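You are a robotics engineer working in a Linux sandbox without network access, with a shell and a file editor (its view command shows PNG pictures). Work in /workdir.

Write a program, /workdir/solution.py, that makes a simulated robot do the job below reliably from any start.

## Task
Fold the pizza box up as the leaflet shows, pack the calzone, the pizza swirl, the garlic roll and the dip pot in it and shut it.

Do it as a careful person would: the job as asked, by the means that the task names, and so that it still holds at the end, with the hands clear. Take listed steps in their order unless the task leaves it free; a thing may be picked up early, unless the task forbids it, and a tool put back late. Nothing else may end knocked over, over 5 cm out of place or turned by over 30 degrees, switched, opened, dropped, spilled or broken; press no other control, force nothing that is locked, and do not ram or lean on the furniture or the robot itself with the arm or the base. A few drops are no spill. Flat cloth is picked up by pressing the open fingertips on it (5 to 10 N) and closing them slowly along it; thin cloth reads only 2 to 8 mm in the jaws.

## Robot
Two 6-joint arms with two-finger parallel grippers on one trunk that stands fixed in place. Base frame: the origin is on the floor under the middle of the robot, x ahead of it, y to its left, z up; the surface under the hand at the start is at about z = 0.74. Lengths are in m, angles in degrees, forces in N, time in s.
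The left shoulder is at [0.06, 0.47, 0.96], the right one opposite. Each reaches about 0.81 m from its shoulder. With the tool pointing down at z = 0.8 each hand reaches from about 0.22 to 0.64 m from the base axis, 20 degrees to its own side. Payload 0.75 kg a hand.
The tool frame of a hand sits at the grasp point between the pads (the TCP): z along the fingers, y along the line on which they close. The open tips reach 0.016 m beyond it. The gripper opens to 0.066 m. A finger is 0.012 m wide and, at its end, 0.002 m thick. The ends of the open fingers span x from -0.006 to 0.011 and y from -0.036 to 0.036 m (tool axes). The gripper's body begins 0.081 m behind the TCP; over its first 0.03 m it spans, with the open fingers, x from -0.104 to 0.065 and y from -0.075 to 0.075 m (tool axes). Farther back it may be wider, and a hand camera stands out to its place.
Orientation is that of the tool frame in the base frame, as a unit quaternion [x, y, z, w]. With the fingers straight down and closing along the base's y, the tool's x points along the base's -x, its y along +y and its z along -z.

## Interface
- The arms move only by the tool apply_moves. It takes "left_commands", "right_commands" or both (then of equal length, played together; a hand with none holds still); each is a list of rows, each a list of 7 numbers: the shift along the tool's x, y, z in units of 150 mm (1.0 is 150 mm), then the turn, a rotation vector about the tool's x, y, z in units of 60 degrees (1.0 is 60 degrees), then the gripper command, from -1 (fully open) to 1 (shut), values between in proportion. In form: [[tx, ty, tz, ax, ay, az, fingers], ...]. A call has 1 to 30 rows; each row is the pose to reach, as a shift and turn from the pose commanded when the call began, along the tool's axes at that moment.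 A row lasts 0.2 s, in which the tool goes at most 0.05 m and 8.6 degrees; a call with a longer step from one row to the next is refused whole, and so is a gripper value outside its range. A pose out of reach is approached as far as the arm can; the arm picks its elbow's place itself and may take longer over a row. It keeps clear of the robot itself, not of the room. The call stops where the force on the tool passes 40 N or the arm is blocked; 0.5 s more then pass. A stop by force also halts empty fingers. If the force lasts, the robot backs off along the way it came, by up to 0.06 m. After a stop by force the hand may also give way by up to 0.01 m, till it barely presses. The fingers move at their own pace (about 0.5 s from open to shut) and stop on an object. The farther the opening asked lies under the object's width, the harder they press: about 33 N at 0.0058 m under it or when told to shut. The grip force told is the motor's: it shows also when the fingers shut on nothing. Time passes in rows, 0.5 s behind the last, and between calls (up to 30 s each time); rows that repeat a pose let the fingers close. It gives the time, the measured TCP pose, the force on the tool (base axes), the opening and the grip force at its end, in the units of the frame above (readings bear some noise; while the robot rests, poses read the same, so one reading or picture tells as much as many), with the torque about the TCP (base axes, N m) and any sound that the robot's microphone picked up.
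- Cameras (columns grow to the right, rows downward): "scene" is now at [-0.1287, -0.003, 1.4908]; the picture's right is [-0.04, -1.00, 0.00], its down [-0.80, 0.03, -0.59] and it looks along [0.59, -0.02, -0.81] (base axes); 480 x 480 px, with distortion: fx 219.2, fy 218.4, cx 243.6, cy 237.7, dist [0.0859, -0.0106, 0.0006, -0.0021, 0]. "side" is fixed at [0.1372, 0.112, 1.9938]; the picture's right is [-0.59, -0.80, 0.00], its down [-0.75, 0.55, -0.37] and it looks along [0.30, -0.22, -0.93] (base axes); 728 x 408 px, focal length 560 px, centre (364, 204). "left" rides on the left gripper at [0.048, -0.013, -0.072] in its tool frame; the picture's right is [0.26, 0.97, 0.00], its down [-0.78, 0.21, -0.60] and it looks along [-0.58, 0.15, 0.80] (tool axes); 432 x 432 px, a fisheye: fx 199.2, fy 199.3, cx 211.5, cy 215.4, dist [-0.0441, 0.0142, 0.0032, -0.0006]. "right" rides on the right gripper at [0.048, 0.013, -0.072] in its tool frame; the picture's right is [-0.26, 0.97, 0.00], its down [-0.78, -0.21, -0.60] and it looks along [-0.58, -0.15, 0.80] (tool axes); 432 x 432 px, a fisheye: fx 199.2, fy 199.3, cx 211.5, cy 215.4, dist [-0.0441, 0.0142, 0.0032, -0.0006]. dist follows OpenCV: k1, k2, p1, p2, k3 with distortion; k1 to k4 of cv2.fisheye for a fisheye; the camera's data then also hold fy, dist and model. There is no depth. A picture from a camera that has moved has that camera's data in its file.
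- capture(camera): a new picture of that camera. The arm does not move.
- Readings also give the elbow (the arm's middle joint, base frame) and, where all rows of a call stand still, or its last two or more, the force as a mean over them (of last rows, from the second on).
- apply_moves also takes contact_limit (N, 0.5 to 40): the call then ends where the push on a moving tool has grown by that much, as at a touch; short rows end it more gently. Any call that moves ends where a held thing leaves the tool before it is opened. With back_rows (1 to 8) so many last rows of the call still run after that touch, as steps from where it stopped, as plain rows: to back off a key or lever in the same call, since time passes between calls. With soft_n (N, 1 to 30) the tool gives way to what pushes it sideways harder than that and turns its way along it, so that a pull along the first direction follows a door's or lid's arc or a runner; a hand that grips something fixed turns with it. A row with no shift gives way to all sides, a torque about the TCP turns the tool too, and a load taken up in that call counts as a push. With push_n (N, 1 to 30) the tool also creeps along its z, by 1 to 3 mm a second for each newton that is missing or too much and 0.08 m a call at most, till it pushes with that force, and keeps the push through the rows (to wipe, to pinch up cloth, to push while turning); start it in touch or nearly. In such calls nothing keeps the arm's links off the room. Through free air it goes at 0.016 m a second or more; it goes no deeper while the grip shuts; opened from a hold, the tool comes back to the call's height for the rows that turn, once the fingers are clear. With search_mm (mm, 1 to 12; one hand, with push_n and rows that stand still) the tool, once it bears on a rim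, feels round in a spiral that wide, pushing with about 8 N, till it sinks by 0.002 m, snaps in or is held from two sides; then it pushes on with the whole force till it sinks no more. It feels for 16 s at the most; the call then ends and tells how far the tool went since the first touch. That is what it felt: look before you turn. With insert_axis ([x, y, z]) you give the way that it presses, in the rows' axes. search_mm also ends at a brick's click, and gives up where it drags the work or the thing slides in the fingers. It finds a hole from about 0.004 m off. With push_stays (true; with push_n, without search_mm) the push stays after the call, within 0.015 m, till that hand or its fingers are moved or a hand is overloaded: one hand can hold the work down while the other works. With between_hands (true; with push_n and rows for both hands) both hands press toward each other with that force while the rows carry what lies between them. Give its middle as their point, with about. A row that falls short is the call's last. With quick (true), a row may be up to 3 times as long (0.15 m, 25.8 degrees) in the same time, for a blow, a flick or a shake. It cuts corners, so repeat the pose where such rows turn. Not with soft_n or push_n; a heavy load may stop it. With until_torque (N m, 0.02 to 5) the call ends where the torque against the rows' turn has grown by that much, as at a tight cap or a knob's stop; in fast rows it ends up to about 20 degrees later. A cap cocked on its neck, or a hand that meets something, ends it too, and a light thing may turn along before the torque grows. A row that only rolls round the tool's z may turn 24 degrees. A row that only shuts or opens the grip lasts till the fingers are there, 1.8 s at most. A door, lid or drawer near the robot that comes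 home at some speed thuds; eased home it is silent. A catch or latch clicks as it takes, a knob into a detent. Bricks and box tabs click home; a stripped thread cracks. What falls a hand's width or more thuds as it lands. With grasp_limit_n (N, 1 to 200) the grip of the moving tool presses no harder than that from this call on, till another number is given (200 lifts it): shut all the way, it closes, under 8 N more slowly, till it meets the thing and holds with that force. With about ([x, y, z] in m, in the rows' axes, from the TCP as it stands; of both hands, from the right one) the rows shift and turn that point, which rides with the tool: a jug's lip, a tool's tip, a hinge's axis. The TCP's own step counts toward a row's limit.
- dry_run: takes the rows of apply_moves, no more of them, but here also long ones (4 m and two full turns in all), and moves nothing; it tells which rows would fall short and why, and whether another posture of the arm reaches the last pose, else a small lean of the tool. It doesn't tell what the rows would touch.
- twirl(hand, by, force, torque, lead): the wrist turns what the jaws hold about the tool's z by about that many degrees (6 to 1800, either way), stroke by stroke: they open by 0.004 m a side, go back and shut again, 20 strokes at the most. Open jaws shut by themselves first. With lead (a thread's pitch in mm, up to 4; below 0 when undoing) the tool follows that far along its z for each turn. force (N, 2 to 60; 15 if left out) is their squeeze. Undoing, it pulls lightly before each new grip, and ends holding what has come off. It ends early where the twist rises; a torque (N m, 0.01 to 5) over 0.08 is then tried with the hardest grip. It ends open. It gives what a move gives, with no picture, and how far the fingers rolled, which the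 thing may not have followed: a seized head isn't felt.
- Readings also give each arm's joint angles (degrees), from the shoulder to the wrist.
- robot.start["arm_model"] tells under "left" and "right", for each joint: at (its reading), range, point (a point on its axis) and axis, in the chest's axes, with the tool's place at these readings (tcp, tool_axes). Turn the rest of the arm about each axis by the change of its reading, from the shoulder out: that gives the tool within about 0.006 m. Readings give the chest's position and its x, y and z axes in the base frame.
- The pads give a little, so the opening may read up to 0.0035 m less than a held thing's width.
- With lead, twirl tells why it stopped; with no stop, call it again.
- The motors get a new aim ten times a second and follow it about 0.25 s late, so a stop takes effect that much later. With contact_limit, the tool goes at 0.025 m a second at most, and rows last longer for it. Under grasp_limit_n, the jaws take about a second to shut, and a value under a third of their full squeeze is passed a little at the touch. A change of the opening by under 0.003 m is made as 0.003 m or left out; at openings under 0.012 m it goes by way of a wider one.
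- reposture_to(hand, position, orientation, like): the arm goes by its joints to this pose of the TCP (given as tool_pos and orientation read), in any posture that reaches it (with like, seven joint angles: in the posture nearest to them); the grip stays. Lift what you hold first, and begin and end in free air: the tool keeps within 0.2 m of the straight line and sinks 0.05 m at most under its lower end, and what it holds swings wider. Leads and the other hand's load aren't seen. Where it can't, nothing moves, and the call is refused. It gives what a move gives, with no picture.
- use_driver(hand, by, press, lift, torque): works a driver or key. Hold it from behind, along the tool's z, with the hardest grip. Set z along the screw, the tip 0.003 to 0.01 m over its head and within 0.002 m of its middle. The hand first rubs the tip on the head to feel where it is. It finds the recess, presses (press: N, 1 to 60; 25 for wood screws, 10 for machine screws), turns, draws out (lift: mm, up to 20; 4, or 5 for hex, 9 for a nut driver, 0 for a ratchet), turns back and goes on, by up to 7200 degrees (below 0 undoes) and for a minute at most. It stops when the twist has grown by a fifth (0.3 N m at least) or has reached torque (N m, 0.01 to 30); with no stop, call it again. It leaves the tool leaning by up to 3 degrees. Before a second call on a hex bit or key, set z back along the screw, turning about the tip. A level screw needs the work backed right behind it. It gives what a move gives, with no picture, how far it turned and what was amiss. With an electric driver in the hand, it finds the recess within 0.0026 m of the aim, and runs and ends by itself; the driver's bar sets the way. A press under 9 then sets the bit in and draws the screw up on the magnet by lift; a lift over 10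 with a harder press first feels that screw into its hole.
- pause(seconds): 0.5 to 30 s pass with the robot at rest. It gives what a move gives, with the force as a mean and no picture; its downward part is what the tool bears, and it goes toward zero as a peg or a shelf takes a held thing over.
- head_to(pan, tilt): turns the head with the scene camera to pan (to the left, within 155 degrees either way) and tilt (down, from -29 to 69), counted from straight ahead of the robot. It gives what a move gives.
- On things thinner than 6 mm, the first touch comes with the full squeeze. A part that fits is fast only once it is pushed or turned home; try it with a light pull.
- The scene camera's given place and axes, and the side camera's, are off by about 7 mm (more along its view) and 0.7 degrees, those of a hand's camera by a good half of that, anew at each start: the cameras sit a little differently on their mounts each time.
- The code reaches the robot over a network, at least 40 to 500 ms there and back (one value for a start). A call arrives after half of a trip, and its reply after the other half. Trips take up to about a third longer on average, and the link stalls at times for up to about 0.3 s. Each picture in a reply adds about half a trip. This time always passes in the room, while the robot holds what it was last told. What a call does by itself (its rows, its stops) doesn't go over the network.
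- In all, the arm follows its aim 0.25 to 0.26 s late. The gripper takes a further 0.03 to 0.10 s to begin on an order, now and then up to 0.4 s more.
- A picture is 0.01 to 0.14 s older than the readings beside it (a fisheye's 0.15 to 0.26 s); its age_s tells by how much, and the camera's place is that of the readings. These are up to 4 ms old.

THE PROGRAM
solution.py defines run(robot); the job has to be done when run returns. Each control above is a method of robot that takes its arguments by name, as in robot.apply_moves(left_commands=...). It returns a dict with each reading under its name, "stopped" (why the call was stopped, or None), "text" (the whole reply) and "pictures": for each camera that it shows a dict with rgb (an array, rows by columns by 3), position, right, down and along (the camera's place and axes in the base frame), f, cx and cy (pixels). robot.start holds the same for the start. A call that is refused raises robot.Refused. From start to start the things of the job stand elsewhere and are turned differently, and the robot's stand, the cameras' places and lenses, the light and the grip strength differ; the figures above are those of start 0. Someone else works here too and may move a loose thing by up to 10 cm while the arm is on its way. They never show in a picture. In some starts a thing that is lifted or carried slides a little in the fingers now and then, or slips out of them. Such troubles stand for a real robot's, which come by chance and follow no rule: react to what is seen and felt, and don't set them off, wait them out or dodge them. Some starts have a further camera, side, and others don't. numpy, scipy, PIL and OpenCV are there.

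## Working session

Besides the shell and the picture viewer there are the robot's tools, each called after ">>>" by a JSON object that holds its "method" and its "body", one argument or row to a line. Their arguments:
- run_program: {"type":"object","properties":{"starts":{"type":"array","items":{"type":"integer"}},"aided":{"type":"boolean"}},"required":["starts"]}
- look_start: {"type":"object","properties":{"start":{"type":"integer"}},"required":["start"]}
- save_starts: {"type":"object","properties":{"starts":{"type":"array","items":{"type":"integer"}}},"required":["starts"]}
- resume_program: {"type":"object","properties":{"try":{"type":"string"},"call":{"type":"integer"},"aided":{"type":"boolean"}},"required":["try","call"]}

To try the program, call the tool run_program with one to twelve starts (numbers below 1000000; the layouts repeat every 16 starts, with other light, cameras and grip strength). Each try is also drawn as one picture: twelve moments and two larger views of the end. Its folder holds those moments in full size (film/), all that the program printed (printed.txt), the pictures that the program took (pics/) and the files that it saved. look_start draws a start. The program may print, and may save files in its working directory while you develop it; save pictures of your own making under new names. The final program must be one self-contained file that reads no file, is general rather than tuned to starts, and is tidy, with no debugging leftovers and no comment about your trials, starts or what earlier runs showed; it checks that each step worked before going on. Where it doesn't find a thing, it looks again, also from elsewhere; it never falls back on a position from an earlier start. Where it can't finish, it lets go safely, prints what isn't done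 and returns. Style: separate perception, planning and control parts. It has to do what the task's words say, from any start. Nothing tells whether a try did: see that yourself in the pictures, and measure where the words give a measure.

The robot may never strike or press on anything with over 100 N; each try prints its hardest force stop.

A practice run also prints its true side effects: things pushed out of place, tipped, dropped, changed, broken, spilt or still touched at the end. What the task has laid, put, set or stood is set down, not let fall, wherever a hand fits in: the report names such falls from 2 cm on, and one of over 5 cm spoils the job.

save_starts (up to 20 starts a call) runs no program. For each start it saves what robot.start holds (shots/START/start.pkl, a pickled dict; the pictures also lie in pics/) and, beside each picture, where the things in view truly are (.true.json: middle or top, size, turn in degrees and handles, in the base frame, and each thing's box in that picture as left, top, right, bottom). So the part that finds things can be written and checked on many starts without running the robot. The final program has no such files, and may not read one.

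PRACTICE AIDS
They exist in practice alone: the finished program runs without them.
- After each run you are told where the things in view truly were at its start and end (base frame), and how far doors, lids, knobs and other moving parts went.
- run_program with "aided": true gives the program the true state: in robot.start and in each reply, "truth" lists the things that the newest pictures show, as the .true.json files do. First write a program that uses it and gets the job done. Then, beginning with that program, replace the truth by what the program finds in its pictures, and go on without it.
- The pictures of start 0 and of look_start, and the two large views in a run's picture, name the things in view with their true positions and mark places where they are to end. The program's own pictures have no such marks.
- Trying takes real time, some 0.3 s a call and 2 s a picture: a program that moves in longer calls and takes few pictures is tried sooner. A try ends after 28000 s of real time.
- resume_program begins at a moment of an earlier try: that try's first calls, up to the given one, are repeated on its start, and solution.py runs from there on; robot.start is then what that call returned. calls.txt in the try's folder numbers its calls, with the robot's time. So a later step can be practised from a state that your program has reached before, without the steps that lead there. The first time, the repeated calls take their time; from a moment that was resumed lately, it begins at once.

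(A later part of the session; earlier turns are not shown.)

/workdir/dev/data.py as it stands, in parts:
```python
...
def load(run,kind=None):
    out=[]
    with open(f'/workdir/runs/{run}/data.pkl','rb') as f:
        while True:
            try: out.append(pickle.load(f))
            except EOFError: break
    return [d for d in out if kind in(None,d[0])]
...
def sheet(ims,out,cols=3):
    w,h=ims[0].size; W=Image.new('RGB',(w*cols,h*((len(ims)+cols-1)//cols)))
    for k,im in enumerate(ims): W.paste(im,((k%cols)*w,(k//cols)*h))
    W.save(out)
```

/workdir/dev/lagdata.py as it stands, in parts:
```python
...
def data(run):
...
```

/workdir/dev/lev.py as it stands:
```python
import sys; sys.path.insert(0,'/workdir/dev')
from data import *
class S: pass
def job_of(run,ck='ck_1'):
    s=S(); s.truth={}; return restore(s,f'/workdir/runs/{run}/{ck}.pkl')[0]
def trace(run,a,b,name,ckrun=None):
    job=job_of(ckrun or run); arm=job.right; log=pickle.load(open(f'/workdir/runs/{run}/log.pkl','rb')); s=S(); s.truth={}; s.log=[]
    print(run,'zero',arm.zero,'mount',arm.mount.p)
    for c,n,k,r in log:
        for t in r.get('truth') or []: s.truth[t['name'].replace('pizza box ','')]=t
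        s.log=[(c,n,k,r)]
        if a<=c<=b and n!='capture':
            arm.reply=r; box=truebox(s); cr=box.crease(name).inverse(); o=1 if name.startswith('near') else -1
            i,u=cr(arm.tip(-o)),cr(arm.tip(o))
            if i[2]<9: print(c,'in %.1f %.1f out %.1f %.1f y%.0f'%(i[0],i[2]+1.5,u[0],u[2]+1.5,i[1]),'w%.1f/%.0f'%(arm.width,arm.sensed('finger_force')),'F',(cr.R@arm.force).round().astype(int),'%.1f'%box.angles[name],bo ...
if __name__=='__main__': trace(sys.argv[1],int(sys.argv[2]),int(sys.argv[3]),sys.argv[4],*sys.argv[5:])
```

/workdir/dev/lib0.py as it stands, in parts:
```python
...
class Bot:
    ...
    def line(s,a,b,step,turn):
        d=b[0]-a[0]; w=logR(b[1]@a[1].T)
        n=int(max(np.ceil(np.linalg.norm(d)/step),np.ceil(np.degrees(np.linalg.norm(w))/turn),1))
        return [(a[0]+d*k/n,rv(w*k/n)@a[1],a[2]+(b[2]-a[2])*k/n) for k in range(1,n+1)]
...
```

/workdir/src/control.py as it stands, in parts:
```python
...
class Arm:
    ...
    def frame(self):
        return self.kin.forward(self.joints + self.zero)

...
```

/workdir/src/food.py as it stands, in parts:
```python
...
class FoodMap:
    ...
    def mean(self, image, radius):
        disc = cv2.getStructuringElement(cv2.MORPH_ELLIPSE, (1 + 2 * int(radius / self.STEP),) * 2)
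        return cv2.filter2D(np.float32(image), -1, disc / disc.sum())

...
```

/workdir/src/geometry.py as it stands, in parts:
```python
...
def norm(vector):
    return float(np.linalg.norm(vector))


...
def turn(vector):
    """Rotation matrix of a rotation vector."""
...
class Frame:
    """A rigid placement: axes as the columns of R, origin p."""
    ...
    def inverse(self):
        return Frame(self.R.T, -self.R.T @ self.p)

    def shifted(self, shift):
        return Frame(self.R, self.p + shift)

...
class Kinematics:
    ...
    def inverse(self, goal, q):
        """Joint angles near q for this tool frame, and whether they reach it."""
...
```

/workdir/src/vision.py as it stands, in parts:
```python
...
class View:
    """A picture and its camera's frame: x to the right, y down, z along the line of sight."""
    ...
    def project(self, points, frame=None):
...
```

```bash
cd /workdir; sed -n 300,600p src/job.py; cat src/devjob.py src/exp.py src/harness.py src/aided.py
```

```text
        """Lever a flap up until the fingers can take it."""
        for enough in [52] * 7 + [44] * 4:
            self.inspect(name)
            if self.box.angles[name] >= enough:
                return
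            self.lever(self.approach(self.right, Lever, name))
        raise Failure(f"the {name} does not come up")

    def fold_up(self, name):
        """Fold a side or a wing so that it stays upright."""
        for enough in (84, 84, 80, 76):
            self.prise(name)
            if self.box.angles[name] >= enough:
                return
            self.overfold(name, 30 if name.endswith("side") else 20)
        raise Failure(f"the {name} does not stay upright")

    def turn_ear(self, name):
        arm = self.right
        for enough in (76, 76, 70, 65):
            work = [(Ear, other) for other in (EARS[:3] if name in EARS[:3] else [name])]
            self.station(work)
            anchor = Ear(self.box, 0, name).hold()
            if not self.left.engaged or norm(anchor.frame.p - self.left.aim.frame.p) > 25:
                self.unhold()
                self.hold(self.approach(self.left, Ear, name, work=work, hover=lambda plan: plan.hold().shifted(Z * 90)).hold(), 10)
            self.box = self.box.loosened({name: (-60, 111)})
            plan = self.approach(arm, Ear, name, [], lambda plan: self.ear_hover(plan, self.ear_roll(plan)))
            start, roll = self.box.angles[name], self.ear_roll(plan)
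            if start >= enough:
                return
            twist, flip = roll % 180, roll - roll % 180
            self.travel(arm, self.ear_hover(plan, roll))
            arm.reach(plan.aim(start, 24, roll).shifted(Z * 24))
            arm.reach(plan.aim(start, 24, roll), step=12)
            arm.move(*[plan.aim(start + twist * s, 24 - 16 * s, roll - twist * s) for s in (0.25, 0.5, 0.75, 1)],
                     plan.aim(start + twist, 0, flip), hold=4, grasp_limit_n=200)
            self.check_pinch()
            arm.move(*[plan.aim(a, 0, flip, 2) for a in np.linspace(start + twist, plan.goal, 28)[1:]], swing=8)
            arm.wait(4)
            arm.move(*[plan.aim(a, 0, flip) for a in np.linspace(plan.goal, 84, 12)[1:]], swing=8)
            self.box = self.box.folded(**{name: 84})
            self.unpinch()
        raise Failure(f"the {name} does not stay turned in")

    def ear_hover(self, plan, roll):
        return plan.aim(self.box.angles[plan.name], 24, roll).shifted(Z * 85)

    def ear_roll(self, plan):
        """The way round, and the twist at the start, with which the wrist can follow an ear all the way."""
        arm, start = self.right, self.box.angles[plan.name]
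        for roll in (0, 180, 15, 195, 30, 210):
            q = arm.posture(plan.aim(start, 0, roll).frame)
            way = [plan.aim(a, 0, roll - roll % 180) for a in np.arange(start + roll % 180, plan.goal + 5, 10)]
            if q is not None and abs(q[5]) < 172 and arm.solve(way, q):
                return roll
        raise Failure(f"the wrist cannot follow the {plan.name}")

    def front_closed(self):
        return self.box.angles["front wall"] > 80 and self.box.angle("curl") > 80

    def scoop(self, plan, held):
        """Crease the front wall, so that it stays off the table."""
        left, right = self.arms
        right.move(held.shifted(Z * plan.LIFT), step=12)
        self.check_pinch()
        before, under, onward = plan.way()
        left.reach(before.shifted(Z * 70), before, step=20)
        left.move(under, step=10)
        right.move(held, held.pushing(-Z * 8), step=10, hold=2)
        left.move(onward, step=8)
        self.push_front(plan, 50, 42)
        left.wait(6)
        left.move(plan.behind(65), plan.behind(40), plan.behind(40).backed(80), step=15)

    def push_front(self, plan, start, tilt):
        for wall in np.linspace(start, 90, 4):
            self.left.move(plan.behind(wall, tilt), step=6)
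            self.left.settle(1, 2.5)

    def roll_over(self, plan):
        """Roll the inner wall over the ears and squeeze it up to the front wall."""
        arm, angles = self.left, self.box.angles
        keys, wall, curl = plan.KEYS, angles["front wall"], angles["wall top"] + angles["inner wall"]
        if curl > 55:
            self.travel(arm, plan.behind(wall - 10, 48).backed(70))
            arm.reach(plan.behind(wall - 10, 48).backed(20))
            self.push_front(plan, wall - 10, 48)
            keys = [key for key in keys if key[1] >= np.clip(curl - 15, 70, 140)]
        else:
            arm.reach(plan.entry().shifted(Z * 70), plan.entry())
        for key in keys:
            arm.move(plan.aim(*key), step=6, swing=3, grasp_limit_n=200)
            arm.settle(1, 2.5)
        self.squeeze(arm, Seat(self.box, 0))

    def squeeze(self, arm, plan):
        """Close the inner wall up, then draw it down and ease the grip, so that the tabs sink into their slots."""
        self.box = self.box.loosened(FRONT)
        arm.move(plan.around(35), step=5)
        arm.settle(3, 2.5)
        shut = plan.around(9).opened(0)
        arm.move(plan.around(22), shut.pushing(-Z * 4), step=3, hold=8, grasp_limit_n=200)
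        for _ in range(4):
            if arm.width > 9.5:
                arm.wait(5)
        arm.move(shut.shifted(-Z * 2).pushing(-Z * 16), hold=15)
        arm.move(shut.shifted(-Z * 2).pushing(-Z * 8), hold=20, grasp_limit_n=8)
        if arm.width < 13:
            self.box = self.box.folded(front_wall=90, wall_top=78, inner_wall=101, **{ear: 90 for ear in EARS[2:]})
        arm.move(shut.opened(30 if self.front_closed() else OPEN), hold=4, grasp_limit_n=200)
        arm.move(arm.aim.shifted(Z * 100))

    def seat_tabs(self, plan):
        """Press on the rolled wall, harder and harder, until both tabs have clicked; failing that, squeeze it again."""
        arm, seat = self.right, plan.on_top()
        self.travel(arm, seat.shifted(Z * 60))
        arm.reach(seat.shifted(Z * 7))
        for press in (10, 16, 22, 28):
            if not self.tabs_home() and norm(arm.force) < 26 and arm.tip()[2] > TABLE + 42:
                arm.move(seat.pushing(-Z * press), step=4, hold=4)
        arm.move(seat, seat.shifted(Z * 60), step=15)
        if not self.tabs_home():
            self.travel(arm, plan.around(35, 100).shifted(self.box.frame.R[:, 1] * 8))
            arm.reach(plan.around(35, 60).shifted(self.box.frame.R[:, 1] * 8))
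            arm.move(plan.around(35, 30).shifted(self.box.frame.R[:, 1] * 8), step=10)
            self.squeeze(arm, plan)

    def tabs_home(self):
        return self.left.clicks + self.right.clicks >= 2

    def fold_front(self):
        """Raise the front wall, roll the inner wall over the ears and press its tabs home."""
        left, right = self.arms
        self.unhold()
        for _ in range(9):
            if self.tabs_home():
                self.box = self.box.folded(front_wall=90, wall_top=82, inner_wall=97)
                return
            self.inspect("front wall")
            if self.front_closed():
                self.seat_tabs(self.approach(right, Seat))
                continue
            grip = self.approach(right, Handle, "near side")
            kind = Scoop if self.box.angles["front wall"] < 33 else RollOver
            self.carry(grip, self.better_place([(kind, None)], held=True) or self.box)
            held = Handle(self.box).held()
            right.move(held, held.pushing(-Z * 8), hold=2)
            self.check_pinch()
            plan = self.approach(left, kind, work=[])
            self.box = self.box.loosened(FRONT)
            if kind is Scoop:
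                self.scoop(plan, held)
            else:
                self.roll_over(plan)
            self.unpinch()
        raise Failure("the front wall's tabs do not click home")

    def lift_lid(self):
        """Crease the back wall, the lid and the flap, and leave the lid standing open."""
        arm, work = self.right, [(LidLift, None)]
        self.prise("flap")
        plan = self.approach(self.left, LidLift, work=work, hover=lambda plan: plan.hold().shifted(Z * 120))
        self.hold(plan.hold(), 12)
        self.approach(arm, Straddle, "flap", [])
        plan = LidLift(self.box, 0)
        self.pinch(Straddle(self.box, 0, "flap"), plan.DEPTH, -15)
        self.box = self.box.loosened(LID)
        for before, key in zip(plan.KEYS, plan.KEYS[1:]):
            arm.move(*[plan.aim(*step) for step in np.linspace(before, key, 9)[1:]])
            self.check_pinch()
            if key in plan.DWELL:
                arm.wait(10)
        self.box = self.box.folded(back_wall=42, lid=14, flap=74, **{ear: 90 for ear in EARS[:2]})
        self.box = self.box.loosened({"back wall": (21, 66), "lid": (3, 39), "flap": (56, 98)})
        self.unpinch()
        self.unhold()
        self.park(arm)

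    def see_food(self, middle, reach):
        """Update where the food lies from the left hand's camera; the pieces that it shows."""
        seen = find_foods(self.left.view(), self.room, middle, reach)
        self.food |= seen
        return seen

    def seek(self, food):
        """Look for a piece of food from above the board, the box and the way between them."""
        board, box = self.room.board_frame, self.box.frame
        for point in (board.p, (board.p + box.p) / 2, box([0, 40, 0]), board([-110, 0, 0]), board([110, 0, 0])):
            self.travel(self.left, lookout(self.left, point))
            if food in self.see_food(point, 190):
                return
        raise Failure(f"the {food} is not in sight")

    def in_box(self, food):
        return food in self.food and np.abs(self.box.frame.inverse()(self.food[food].p)[:2]).max() < 80

    def go_over(self, food):
        """Bring the left hand over a piece of food that is seen to stay where it is; None if it lies in the box."""
        for _ in range(6):
            if food not in self.food:
                self.seek(food)
            if self.in_box(food):
                return None
            self.travel(self.left, self.planner.picking(food, self.food, self.box).hover())
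            self.left.learn()
            before = self.food.pop(food)
            if food in self.see_food(before.p, 130) and norm(self.food[food].p - before.p) < 15:
                return self.planner.picking(food, self.food, self.box)
        raise Failure(f"the {food} does not stay where it is seen")

    def carry_food(self, food, plan, slot):
        """Take a piece of food to its slot; whether it was in the fingers all the way."""
        arm = self.left
        arm.reach(plan.aim().backed(35))
        arm.reach(plan.aim(), step=12)
        del self.food[food]
        arm.grip(0, 9, grasp_limit_n=4)
        if arm.width > 25:
            arm.move(plan.aim().shifted(Z * 70).opened(0), step=15)
        if arm.width > 25:
            self.travel(arm, slot.aim(food, plan.hold, 70, 0))
        if arm.width > 25:
            arm.reach(slot.aim(food, plan.hold, 12, 0), step=15)
            arm.reach(slot.aim(food, plan.hold, 1, 0), step=6)
        held = arm.width > 25
        arm.grip(min(arm.width + 11, OPEN) if held else 50)
        arm.move(arm.aim.shifted(Z * 25), arm.aim.shifted(Z * 80), step=15)
        return held

    def pack(self, food):
        for _ in range(5):
            slot = self.approach(self.left, Packing)
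            self.see_food(self.box.frame.p, 110)
            plan = self.go_over(food)
            if plan is None:
                return
            self.carry_food(food, plan, slot)
        raise Failure(f"the {food} does not get into the box")

    def shut(self):
        left, right = self.arms
        plan = self.approach(left, Closing)
        wall, lid = self.box.angles["back wall"], self.box.angles["lid"]
        forward = self.box.frame.R[:, 1]
        self.hold(plan.hold(), 12)
        way = [plan.on_lid(angle, lid) for angle in np.linspace(wall, 90, 9)]
        self.travel(right, way[0].shifted(-forward * 70 + Z * 40))
        right.reach(way[0].shifted(-forward * 40))
        right.move(*way, *[plan.on_lid(90, angle) for angle in np.linspace(lid, 45, 5)[1:]])
        left.move(left.aim.shifted(Z * 4), left.aim.shifted(forward * 60 + Z * 60))
        left.engaged = False
        right.move(*[plan.on_lid(90, angle) for angle in (52, 60, 68)])
        right.rest()
        self.box = self.box.folded(back_wall=90, lid=67).loosened({"lid": (55, 79), "flap": (53, 98)})
        left.reach(plan.corner(69, 74, 8, 62).shifted(forward * 40 + Z * 70))
        self.look([left.view()])
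        plan = Closing(self.box, 0)
        corner = plan.corner(self.box.angles["lid"] + 2, 74, 8, 62)
        left.reach(corner.shifted(forward * 3 + Z * 15))
        left.reach(corner, step=6)
        left.rest()
        right.move(right.aim.shifted(Z * 10 - forward * 10), plan.backstop(30, 40), plan.backstop(20))
        right.reach(plan.backstop(1), step=10)
        right.rest()
        for key in plan.TUCK:
            left.reach(plan.corner(*key), step=4, swing=3, hold=2)
        left.move(plan.corner(83, 90, 10, 45), plan.corner(84, 90, 8, 62), step=4, swing=3, hold=2)
        left.reach(plan.corner(90, 90, 8, 62), step=6, swing=3, hold=3)
        right.move(plan.backstop(25), plan.backstop(25, 100))
        left.move(left.aim.shifted(Z * 100))
        self.box = self.box.folded(lid=90, flap=88).loosened({"lid": (50, 98)})
        self.look([left.view()])

    def steps(self):
        yield "survey the table", self.prepare
        for name in ("far side", "near side"):
            yield f"fold up the {name}", partial(self.fold_up, name)
        for name in EARS:
            yield f"turn in the {name}", partial(self.turn_ear, name)
        yield "lock the front wall", self.fold_front
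        for name in ("far wing", "near wing"):
            yield f"fold the {name}", partial(self.fold_up, name)
        yield "raise the lid", self.lift_lid
        for food in Packing.SLOTS:
            yield f"pack the {food}", partial(self.pack, food)
        yield "shut the lid", self.shut
from job import *
from aided import *
import traceback
class Dev(Job):
    ORACLE=True
    def note(self,*a):
        with open('detail.txt','a') as f: print('%d t%.0f'%(self.robot.calls,self.robot.clock),*a,file=f)
    def keep(self,kind,*data):
        with open('data.pkl','ab') as f: pickle.dump((kind,self.robot.calls,*data),f)
    def overviews(self,name): return overviews(self.right,self.box,name,(90,180,270))
    def look(self,views):
        t=truebox(self.robot); cr=[n for k in self.box.unsure for n in(CURL if k=='curl' else[k])]
        self.keep('look',[(v.picture,v.frame) for v in views],self.box,t)
        d=t.place-self.box.place
        self.box=Box(t.frame,{**self.box.angles,**{n:t.angles[n] for n in cr}})
        self.note('look',len(views),'at',t.place,'moved',d,[round(t.angles[n]) for n in cr])
    def see_food(self,middle,reach):
        view=self.left.view()
        if 'side' in self.robot.start['pictures'] and not self.food: self.robot.capture(camera='side')
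        T={n:self.robot.truth[n] for n in FOODS if n in self.robot.truth}
        P={n:Frame(turn(Z*t['yaw']),[1000*t['centre'][0],1000*t['centre'][1],1000*t['foot_top_z'][0]]) for n,t in T.items()}
        self.keep('foods',view.picture,view.frame,middle,reach,self.room,self.box,P,T)
        seen={n:p for n,p in P.items() if norm((p.p-middle)[:2])<reach}; self.food|=seen
        self.note('foods',*['%s %s'%(n[:3],p.p.round()) for n,p in seen.items()]); return seen
    def carry_food(self,food,plan,slot):
        r=super().carry_food(food,plan,slot)
        if not r: print('LOST',food,self.robot.calls)
        return r
    def station(self,work):
        g=self.better_place(work)
        if g is not None: self.note('station',work[0][0].__name__,self.box.place,'->',g.place)
        super().station(work)
def drive(robot,resume=None,until=99,cls=Dev,fresh=False,step=None):
    spy=Spy(robot)
    if resume: job,first=restore(spy,'/workdir/runs/'+resume); job.__class__=cls
    else: job,first=cls(spy),0
    if fresh:
        spy.calls=fresh
        for a in job.arms: a.reply=robot.start; a.restart(a.width)
        job.box=truebox(spy)
    job.food=getattr(job,'food',{})
    for a in job.arms:
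        a.adrift=getattr(a,'adrift',False)
        if not hasattr(a,'clicks'): a.clicks=0; a.engaged=getattr(job,'holding',False) and a.name=='left'
    if job.box is not None and not hasattr(job.box,'unsure'): job.box.unsure={}
    if step is not None: first=step
    try:
        for k,(label,step) in enumerate(job.steps()):
            if k<first: continue
            if k>=until: break
            for attempt in range(2):
                try: step(); break
                except Failure as e:
                    print('FAIL',label,spy.calls,str(e)[:150],[f.name+':%d'%f.lineno for f in traceback.extract_tb(e.__traceback__)][1:4]); spy.show('state')
                    if attempt: return
                    job.clear()
            job.note(spy.state()); job.note('done',label); checkpoint(spy,(job,k+1),str(k+1))
            if k==0 and not resume: job.keep('room',job.room,job.box,job.eye,job.scene().picture); checkpoint(spy,(job,k+1),str(k+1))
    except Exception: print(traceback.format_exc()[-900:])
    finally:
        spy._w=[]; spy.show('END '+label)
        spy.log=[(c,n,k,{a:b for a,b in r.items() if a not in('pictures','arm_model')}) for c,n,k,r in spy.log]; spy.save()
from devjob import *
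class Exp(Dev):
    def realign_test(self):
        a=self.left; before=a.reading; a.adrift=True; a.realign(); self.note('realign',a.adrift,a.reading.p-before.p,a.reading.p-a.commanded.p)
        a.move(a.aim.shifted(Z*20),a.aim); self.note('after',a.reading.p-a.commanded.p,before.p-a.commanded.p)
    def steps(self):
        yield 'survey',self.prepare
        yield 'realign',self.realign_test
        for f in FOODS: yield f,partial(self.pack,f)
import pickle, time, os, sys
from geometry import *
np.set_printoptions(precision=1,suppress=True,linewidth=200)
CAL={9:dict(right=([-0.54,-0.44,0.73,1.77,-0.61,-4.25],[-8.59,-4.99,6.49,-0.28,-0.01,-0.03]),left=([-0.53,-0.06,0.13,0.78,0.65,1.22],[5.79,0.39,-4.85,-0.53,-0.04,-0.1])),
     3:dict(right=([0.63,0.14,0.25,-1.82,-0.63,4.88],[4.2,0.44,-6.61,0.12,-0.7,0.15]),left=([1.49,0.87,-0.95,-3.57,-0.87,-0.87],[3.47,1.76,-4.98,-0.38,0.15,0.3]))}
SHORT={'right side':'nS','left side':'fS','right front ear':'nFE','left front ear':'fFE','right back ear':'nBE','left back ear':'fBE','front wall':'FW','wall top':'WT','inner wall':'IW','back wall':'BW','lid':'LID','right lid wing':'nW','left lid wing':'fW','lid flap':'FL'}
class Spy:
    def __init__(s,robot,calls=0):
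        s.r=robot; s.start=robot.start; s.Refused=robot.Refused; s.calls=calls; s.truth={}; s.log=[]; s.t0=time.time(); s.clock=0; s.note('start',{},robot.start)
    def note(s,name,kw,r):
        for t in r.get('truth') or []: s.truth[t['name'].replace('pizza box ','')]=t
        s.clock=r.get('clock',s.clock); s.log.append((s.calls,name,kw,r))
        if r.get('stopped'): print('STOP',s.calls,r['stopped'][:110])
        for l in r.get('text','').split('\n'):
            if any(k in l for k in('sound','heard','short','clear of')): print('  TEXT',s.calls,l[:110])
    def __getattr__(s,name):
        if name.startswith('_'): raise AttributeError(name)
        def f(**kw):
            r=getattr(s.r,name)(**kw); s.calls+=1; s.note(name,kw,r); return r
        return f
    def state(s):
        t=s.truth.get('pizza box')
        if not t: return ''
        return ' '.join('%s=%.0f'%(SHORT.get(n,n),t['now']) for n,t in s.truth.items() if 'now' in t and abs(t['now'])>0.9)+' box %d %d %d yaw %d tilt %d'%(*[round(1000*v) for v in t['centre']],(t['yaw']+360)%360-180,t['tilt'])
    def show(s,tag,a=None):
        x=''
        if a: f=a.frame; x='%s e%s r%s F%s w%.1f/%.0f'%(a.name[0],f.p-a.aim.frame.p,turn_vector(f.R@a.aim.frame.R.T),np.round(a.force).astype(int),a.width,a.sensed('finger_force'))
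        st=s.state(); w=st.split(' box ')[0].split(); new=[k for k in w if k not in getattr(s,'_w',[])]; s._w=w
        print('%d t%.0f %s'%(s.calls,s.clock,tag),x,'|',' '.join(new),'box',st.split(' box ')[-1])
    def save(s):
        pickle.dump(s.log,open('log.pkl','wb')); print('wall',round(time.time()-s.t0))
class P(pickle.Pickler):
    def persistent_id(s,o): return 'robot' if isinstance(o,Spy) else None
class U(pickle.Unpickler):
    def persistent_load(s,i): return s.spy
def checkpoint(spy,job,name):
    P(open(f'ck_{name}.pkl','wb')).dump((spy.calls,spy.truth,job))
def restore(spy,path):
    u=U(open(path,'rb')); u.spy=spy; spy.calls,truth,job=u.load(); spy.truth={**truth,**spy.truth}; return job
from box import *
from harness import *
TN={'near side':'right side','far side':'left side','near front ear':'right front ear','far front ear':'left front ear','near back ear':'right back ear','far back ear':'left back ear','near wing':'right lid wing','far wing':'left lid wing','flap':'lid flap'}
def now(spy,name): return spy.truth.get(TN.get(name,name),{}).get('now',0.)
def truebox(spy):
    t=spy.truth['pizza box']; c=1000*np.array(t['centre']); yaw=t['yaw']+180
    fresh={x['name'].replace('pizza box ',''):x for x in spy.log[-1][3].get('truth') or []}
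    a,b=[fresh.get(n) for n in('right side','left side')]
    if a and b:
        d=np.array(b['pivot'])-a['pivot']; y2=atan2(d[1],d[0]); yaw+=np.clip((y2-yaw+180)%360-180,-.5,.5)
    b=Box(Frame(turn(Z*yaw),[c[0],c[1],TABLE]))
    for n in b.angles: b.angles[n]=now(spy,n)
    return b
```

```bash
cd /workdir; cat dev/data.py dev/evalfood.py; python - <<'E'
import sys; sys.path[:0]=['src','dev']
from data import *
import glob,collections
for d in sorted(glob.glob('runs/0[56]*/data.pkl')):
    try:
        r=load(d.split('/')[1])
    except Exception as e:
        print(d,e); continue
    c=collections.Counter(x[0] for x in r)
    if c['foods'] or c['food']: print(d,dict(c))
E
```

```text
import sys,pickle,glob; sys.path.insert(0,'/workdir/src')
from devjob import *
from PIL import Image, ImageDraw
def load(run,kind=None):
    out=[]
    with open(f'/workdir/runs/{run}/data.pkl','rb') as f:
        while True:
            try: out.append(pickle.load(f))
            except EOFError: break
    return [d for d in out if kind in(None,d[0])]
def overlay(view,box,scale=1.5,panels=PANELS,label='',colour=(255,0,0),box2=None):
    im=Image.fromarray(np.uint8(view.rgb)); im=im.resize((int(im.width*scale),int(im.height*scale)),Image.LANCZOS); d=ImageDraw.Draw(im)
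    for b,c in((box2,(0,200,0)),(box,colour)):
        if b is None: continue
        e=Edges(b,view); p=(view.project(e.points(b))+.5)*scale-.5
        for (x,y),cut in zip(p,e.either==0): d.point((x,y),fill=c if cut else (0,80,255)); d.point((x+1,y),fill=c if cut else (0,80,255))
    d.text((3,3),label,fill=(255,255,0)); return im
def sheet(ims,out,cols=3):
    w,h=ims[0].size; W=Image.new('RGB',(w*cols,h*((len(ims)+cols-1)//cols)))
    for k,im in enumerate(ims): W.paste(im,((k%cols)*w,(k//cols)*h))
    W.save(out)
import os; os.environ['OMP_NUM_THREADS']=os.environ['OPENBLAS_NUM_THREADS']='1'
import sys; sys.path.insert(0,'/workdir/dev')
from lev import *
from multiprocessing import Pool
cv2.setNumThreads(1)
def cases(run):
    out=[]
    try: room=job_of(run if os.path.exists(f'/workdir/runs/{run}/ck_1.pkl') else run,sorted(glob.glob(f'/workdir/runs/{run}/ck_*'))[0].split('/')[-1][:-4]).room
    except Exception as e: print(run,e); return out
    log=pickle.load(open(f'/workdir/runs/{run}/log.pkl','rb'))
    def truth(call):
        T={}
        for c,n,k,r in log:
            if c>call: break
            for t in r.get('truth') or []:
                if t['name'] in FOODS: T[t['name']]=t
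        return T
    for d in load(run):
        V=([(d[3],d[4])] if isinstance(d[2],str) else d[2]) if d[0]=='look' else [(d[3],d[4])] if d[0]=='food' else []
        T=truth(d[1]) if V else {}
        for k,x in enumerate(V):
            v=View(*x)
            for n,t in T.items():
                c=1000*np.array(t['centre']); c[2]=1000*t['foot_top_z'][0]; e=v.frame.p-c
                px=v.project(c+np.c_[FOODS[n].length/2*oval(1,1)[:,:2],np.full(60,12)])
                if norm(e[:2])<1.25*e[2] and e[2]<260 and v.at(v.usable,px[None]).mean()>.97: out.append((run,d[1],k,x,room,n,Frame(turn(Z*t['yaw']),c),T))
    return out
def one(x):
    run,call,k,p,room,n,t,T=x; v=View(*p); t0=time.time(); s,f=find_food(v,room,n,t.p,110); s2,f2=find_food(v,room,n,t.p,110,[t]); 
    if f is None: return run,call,k,n,0,np.zeros(3),0,0,0,0,0
    e=v.frame.p-t.p; u=unit(-e*[1,1,0]); d=f.p-t.p
    other=min(T,key=lambda m:norm(1000*np.array(T[m]['centre'][:2])-f2.p[:2])) if f2 else ''
    return run,call,k,n,s,np.array([d@u,d@np.cross(Z,u),d[2]]),(atan2(*f.R[1::-1,0])-atan2(*t.R[1::-1,0])+180)%360-180 if n=='calzone' else 0,s2,other,atan2(norm(e[:2]),e[2]),time.time()-t0
if __name__=='__main__':
    runs=[r.split('/')[-1] for a in sys.argv[1:] for r in sorted(glob.glob('/workdir/runs/'+a+'*'))]; X=[c for r in runs for c in cases(r)]
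    with Pool(2) as p: out=p.map(one,X,1)
    for n in FOODS:
        O=[o for o in out if o[3]==n]
        if not O: continue
        E=np.array([[o[4],*o[5][:2],o[6],o[7]] for o in O]); print(n,len(O),'score min/med %.2f %.2f'%(E[:,0].min(),np.median(E[:,0])),'second max %.2f'%E[:,4].max(),'err med',np.median(E[:,1:4],0),'p90',np.percentile(np.abs(E[:,1:4]),90,0),'t %.1f'%np.mean([o[-1] for o in O]))
        for o in sorted(O,key=lambda o:o[4]-o[7]-.05*norm(o[5][:2]))[:5]: print('    ',*o[:3],'s %.2f'%o[4],o[5],'yaw %.0f'%o[6],'2nd %.2f'%o[7],o[8],'obl %.0f'%o[9])
runs/059_start0/data.pkl {'look': 44, 'food': 8}
runs/061_start29/data.pkl {'room': 1, 'look': 74, 'food': 4}
runs/065_start33/data.pkl {'room': 1, 'look': 21, 'foods': 15}
runs/065_start37/data.pkl {'room': 1, 'look': 12, 'foods': 3}
runs/065_start38/data.pkl {'room': 1, 'look': 17, 'foods': 13}
runs/065_start42/data.pkl {'room': 1, 'look': 18, 'foods': 18}
runs/065_start45/data.pkl {'room': 1, 'look': 7, 'foods': 12}
```

```bash
cd /workdir; cat > /tmp/s.py <<'E'
import sys; sys.path[:0]=['/workdir/src','/workdir/dev']
from data import *
ims=[]
for run,ks in (('065_start33',(1,2,6,14)),('065_start38',(1,2,9,12)),('065_start42',(1,4,12,17)),('065_start45',(1,2,6,11))):
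    R=load(run,'foods')
    for k in ks:
        d=R[k]; im=Image.fromarray(np.uint8(d[2]['rgb'])); dr=ImageDraw.Draw(im); dr.text((3,3),run[-2:]+':%d'%k,fill=(255,255,0)); ims.append(im)
sheet(ims,'/tmp/m.png',4)
print(R[1][9])
E
python /tmp/s.py
```

```text
{'calzone': {'name': 'calzone', 'centre': [0.228, 0.151, 0.762], 'size': [0.086, 0.042, 0.023], 'yaw': -81.0, 'tilt': 0, 'foot_top_z': [0.75, 0.773]}, 'pizza swirl': {'name': 'pizza swirl', 'centre': [0.307, 0.155, 0.76], 'size': [0.051, 0.051, 0.02], 'yaw': -47.0, 'tilt': 0, 'foot_top_z': [0.75, 0.77]}, 'garlic roll': {'name': 'garlic roll', 'centre': [0.387, 0.16, 0.762], 'size': [0.049, 0.049, 0.024], 'yaw': -87.0, 'tilt': 0, 'foot_top_z': [0.75, 0.774]}, 'dip pot': {'name': 'dip pot', 'centre': [0.465, 0.165, 0.762], 'size': [0.047, 0.047, 0.024], 'yaw': -77.0, 'tilt': 0, 'foot_top_z': [0.75, 0.774]}}
```

View /tmp/m.png

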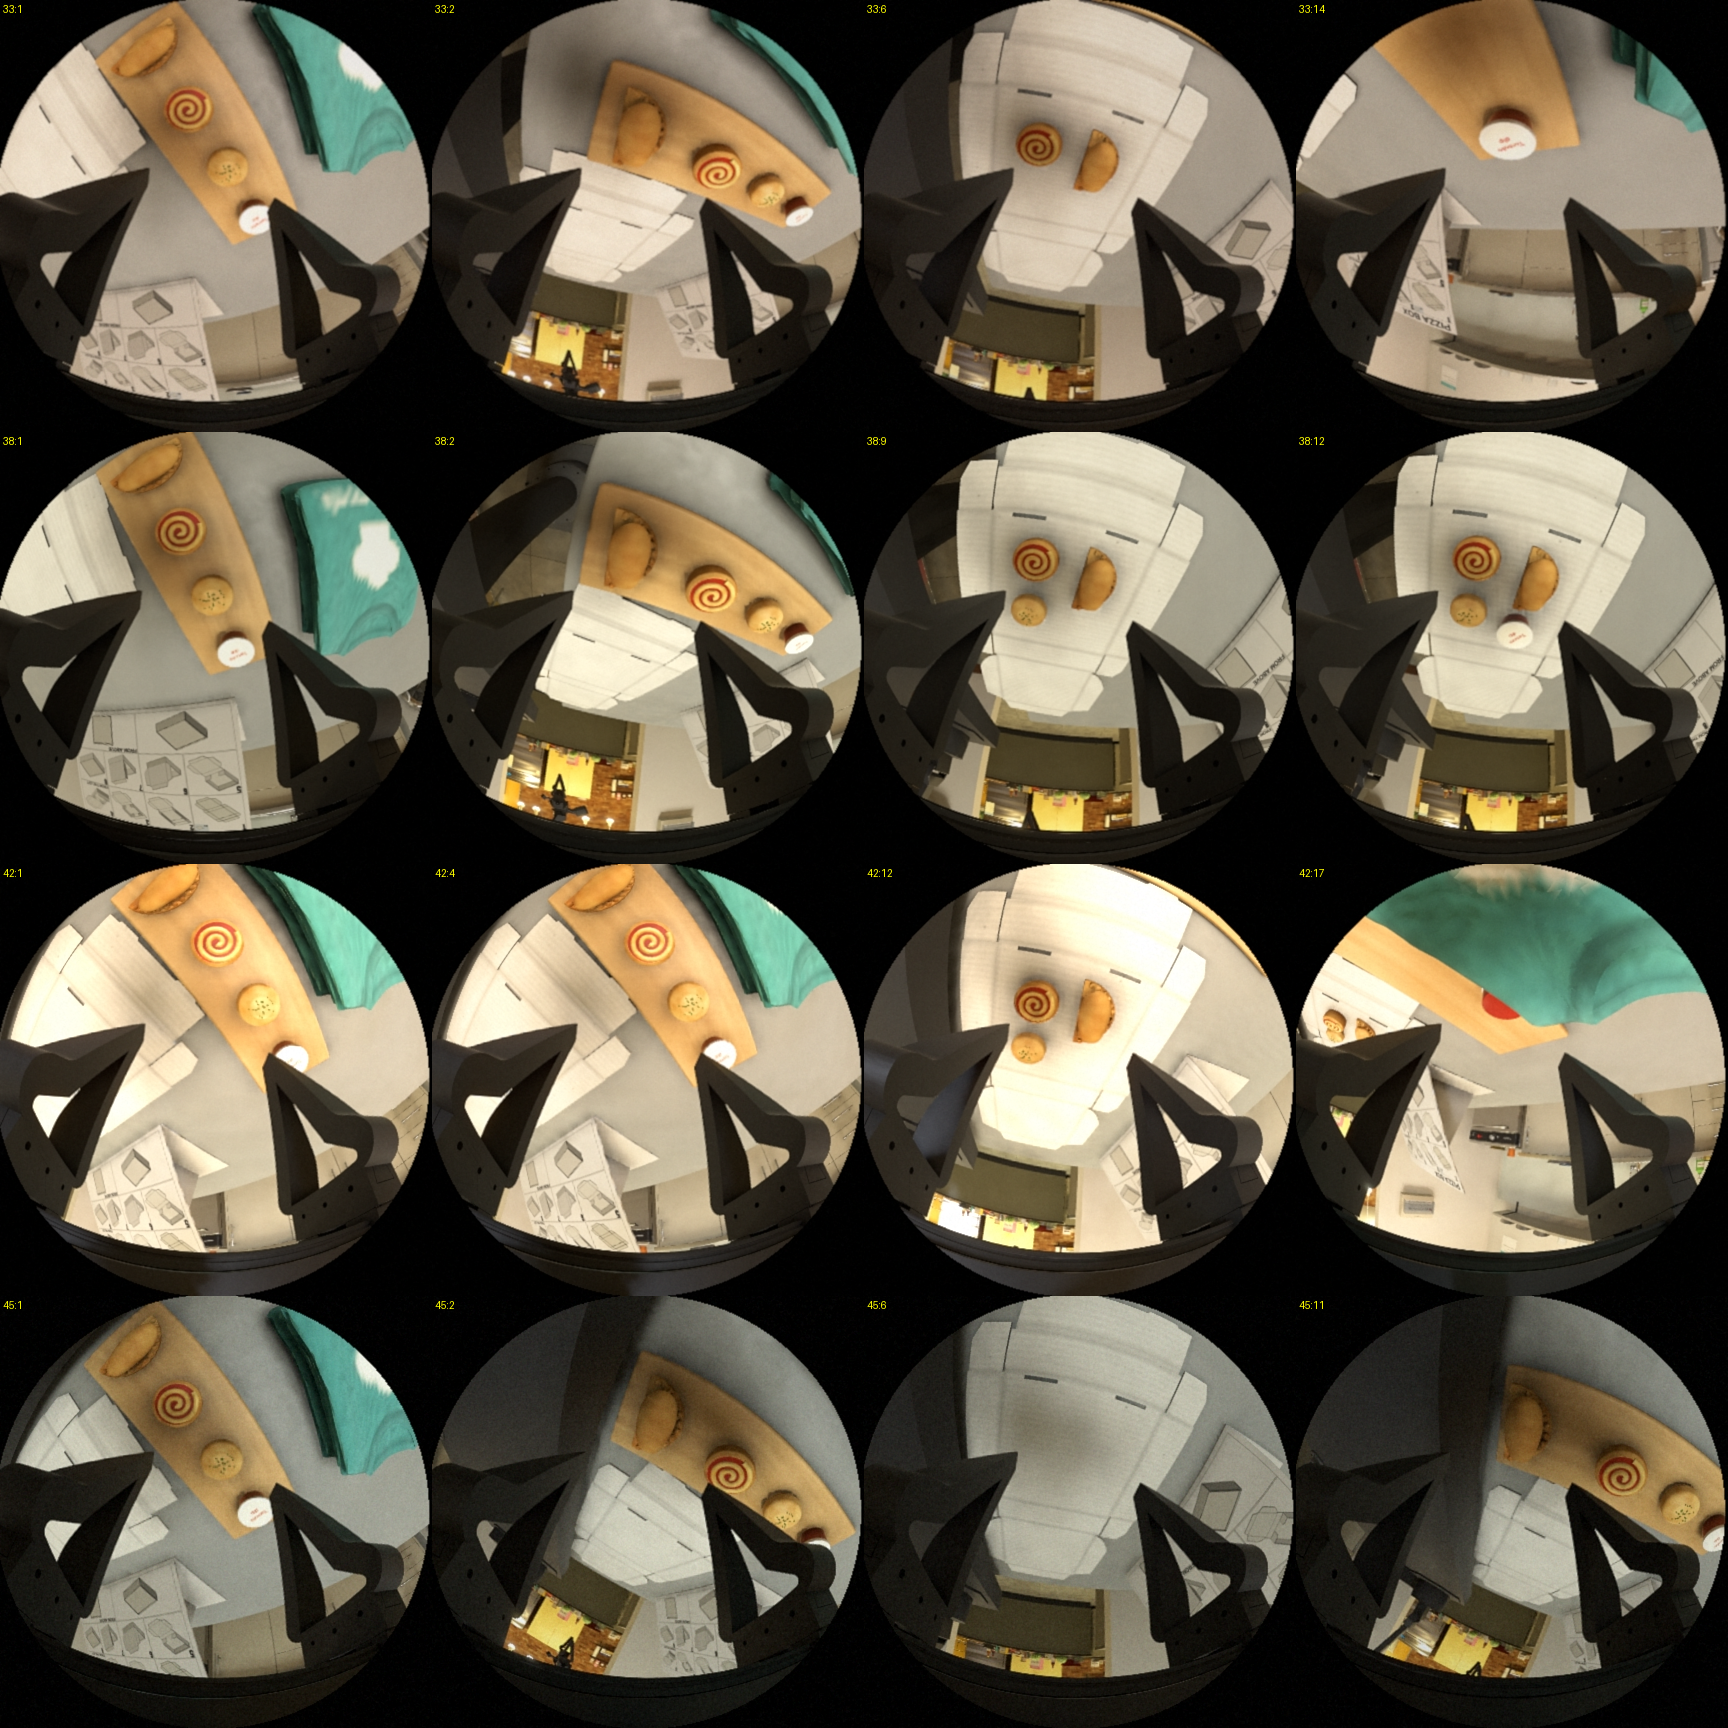

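```bash
cd /workdir; cat > dev/fooddata.py <<'E'
import os; os.environ['OMP_NUM_THREADS']=os.environ['OPENBLAS_NUM_THREADS']='1'
import sys; sys.path[:0]=['/workdir/src','/workdir/dev']
from lev import *
from data import *
def frames(T): return {n:Frame(turn(Z*t['yaw']),[1000*t['centre'][0],1000*t['centre'][1],1000*t['foot_top_z'][0]]) for n,t in T.items()}
def cases(pats):
    """(run,call,picture,frame,middle,reach,room,box,P)"""
    out=[]
    for run in [r.split('/')[-2] for a in pats for r in sorted(glob.glob('/workdir/runs/'+a+'*/data.pkl'))]:
        D=load(run); log=None
        for d in D:
            if d[0]=='foods': out.append((run,d[1],*d[2:9]))
            if d[0]=='food':
                if log is None:
                    log=pickle.load(open(f'/workdir/runs/{run}/log.pkl','rb')); job=job_of(run,sorted(glob.glob(f'/workdir/runs/{run}/ck_*'))[0].split('/')[-1][:-4])
                T={}
                for c,n,k,r in log:
                    if c>d[1]: break
                    T|={t['name']:t for t in r.get('truth') or [] if t['name'] in FOODS}
                P=frames(T); box=[x for x in D if x[0]=='look' and x[1]<=d[1]][-1][-1]
                out.append((run,d[1],d[3],d[4],P[d[2]].p,130,job.room,box,P))
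    return out
E
cat > /tmp/s.py <<'E'
import sys; sys.path[:0]=['/workdir/src','/workdir/dev']
from fooddata import *
C=cases(['059','061_start29','065']); print(len(C))
rows=[]
for name,h in (('calzone',2),('calzone',12),('pizza swirl',18),('garlic roll',14),('dip pot',24)):
    ims=[]
    for c in C:
        v=View(c[2],c[3]); t=c[8].get(name)
        if t is None: continue
        e=v.frame.p-t.p
        if norm(e[:2])>0.9*e[2] or t.p[2]<748: continue
        g=np.arange(-60,60,0.6); G=np.stack(np.meshgrid(g,-g,[h]),-1)[:,:,0]
        px=v.project(t(G)); 
        if v.at(v.usable,px).mean()<.9: continue
        im=Image.fromarray(np.uint8(v.at(v.rgb,px))); d=ImageDraw.Draw(im); d.line((95,100,105,100),fill=(0,0,255)); d.line((100,95,100,105),fill=(0,0,255))
        el=t.inverse()(v.frame.p); d.text((2,2),'%s %d,%d,%d'%(c[0][-2:],*el),fill=(0,0,255)); ims.append(im)
    idx=np.linspace(0,len(ims)-1,7).astype(int); rows+=[ims[i] for i in idx]
sheet(rows,'/tmp/m.png',7)
E
python /tmp/s.py
```

```text
73
```

View /tmp/m.png

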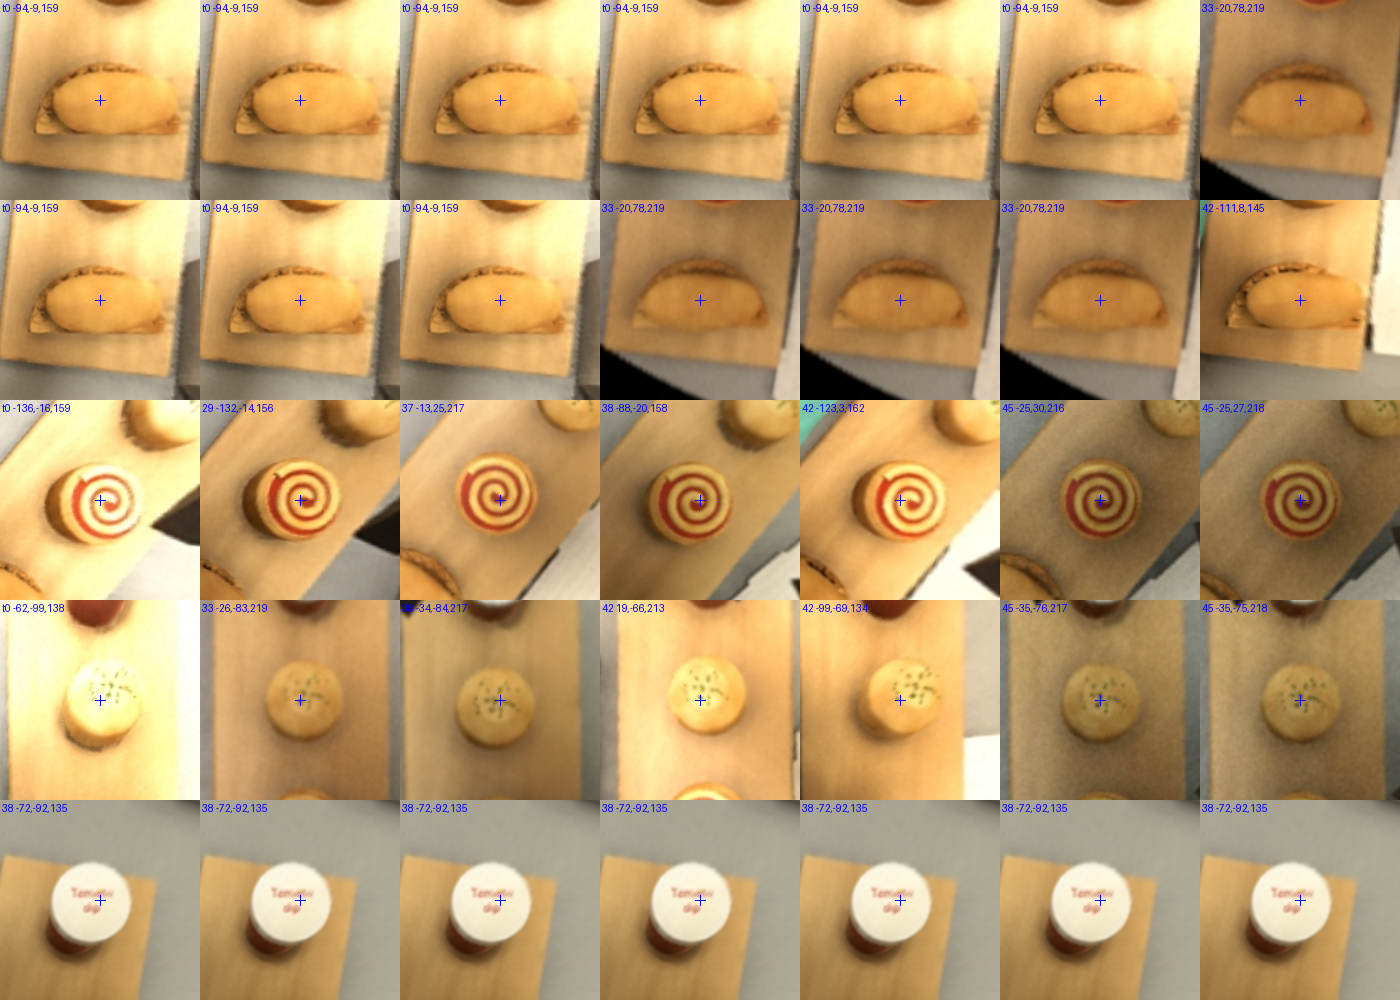

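```bash
cd /workdir; cat > /tmp/s.py <<'E'
import sys; sys.path[:0]=['/workdir/src','/workdir/dev']
from fooddata import *
np.set_printoptions(precision=3)
C=cases(['059','061_start29','065']); pickle.dump(C,open('/tmp/foodcases.pkl','wb'))
F={}
g=np.arange(-45,45.1,1.0); G=np.stack(np.meshgrid(g,g,[20]),-1)[:,:,0]; r=np.hypot(G[...,0],G[...,1])
K=cv2.getStructuringElement(cv2.MORPH_ELLIPSE,(7,7))
for c in C:
    v=View(c[2],c[3])
    lg=np.log(v.rgb+10); w=(lg[...,0]-lg[...,2])[(v.usable>0)]; white=np.percentile(w,15)
    P=dict(c[8]); P['board']=c[6].board_frame.shifted(c[6].board_frame.R@[0,32,0])
    for name,t in P.items():
        e=v.frame.p-t.p
        if norm(e[:2])>1.3*e[2]: continue
        px=v.project(t(G))
        if v.at(v.usable,px)[r<25].mean()<.9: continue
        R,Gr,B=np.moveaxis(cv2.GaussianBlur(np.log(v.at(v.rgb,px)+10),(0,0),.7),-1,0)
        bh=lambda a:cv2.morphologyEx(a,cv2.MORPH_BLACKHAT,K)
        f=[np.median(bh(Gr)[r<19]),bh(Gr)[(r<19)&(r>14)].mean(),bh(Gr)[r<12].mean(),bh(R)[r<12].mean(),bh(Gr-R)[r<12].mean(),np.median((R-B)[(r<20)])-white,np.median((Gr-B)[(r<20)])-white/2,white]
        F.setdefault(name,[]).append(f)
for n,f in F.items():
    print(n,len(f)); print(np.percentile(f,[0,10,50,90,100],0))
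E
python /tmp/s.py
```

```text
calzone 40
[[0.    0.003 0.001 0.001 0.001 0.196 0.195 0.   ]
 [0.    0.01  0.004 0.001 0.003 0.806 0.597 0.018]
 [0.    0.019 0.007 0.002 0.005 0.93  0.654 0.12 ]
 [0.    0.047 0.016 0.011 0.007 1.022 0.704 0.165]
 [0.004 0.057 0.021 0.015 0.009 1.113 0.752 0.166]]
pizza swirl 31
[[ 0.032  0.086  0.073  0.027  0.028  0.441  0.311 -0.153]
 [ 0.092  0.155  0.159  0.04   0.104  0.727  0.432  0.008]
 [ 0.139  0.229  0.207  0.089  0.131  0.918  0.58   0.108]
 [ 0.192  0.319  0.262  0.118  0.147  0.969  0.636  0.16 ]
 [ 0.216  0.357  0.275  0.127  0.187  1.287  0.768  0.185]]
garlic roll 35
[[0.    0.003 0.018 0.017 0.001 0.22  0.237 0.   ]
 [0.    0.005 0.024 0.022 0.002 0.481 0.424 0.042]
 [0.002 0.008 0.035 0.036 0.003 0.667 0.518 0.107]
 [0.005 0.015 0.049 0.052 0.006 0.786 0.591 0.165]
 [0.006 0.018 0.055 0.062 0.008 0.864 0.61  0.185]]
board 25
[[ 0.     0.002  0.001  0.001  0.001  0.457  0.288 -0.256]
 [ 0.     0.003  0.002  0.001  0.001  0.473  0.313  0.003]
 [ 0.     0.013  0.005  0.005  0.002  0.537  0.387  0.075]
 [ 0.     0.023  0.03   0.031  0.006  0.693  0.485  0.163]
 [ 0.001  0.024  0.043  0.046  0.006  0.93   0.596  0.193]]
dip pot 8
[[ 0.     0.002  0.005  0.002  0.003 -0.072 -0.033 -0.256]
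 [ 0.     0.002  0.008  0.003  0.005 -0.036 -0.017 -0.061]
 [ 0.     0.004  0.033  0.015  0.014  0.001  0.023  0.122]
 [ 0.001  0.012  0.045  0.023  0.027  0.094  0.158  0.167]
 [ 0.001  0.019  0.056  0.024  0.033  0.154  0.326  0.167]]
```

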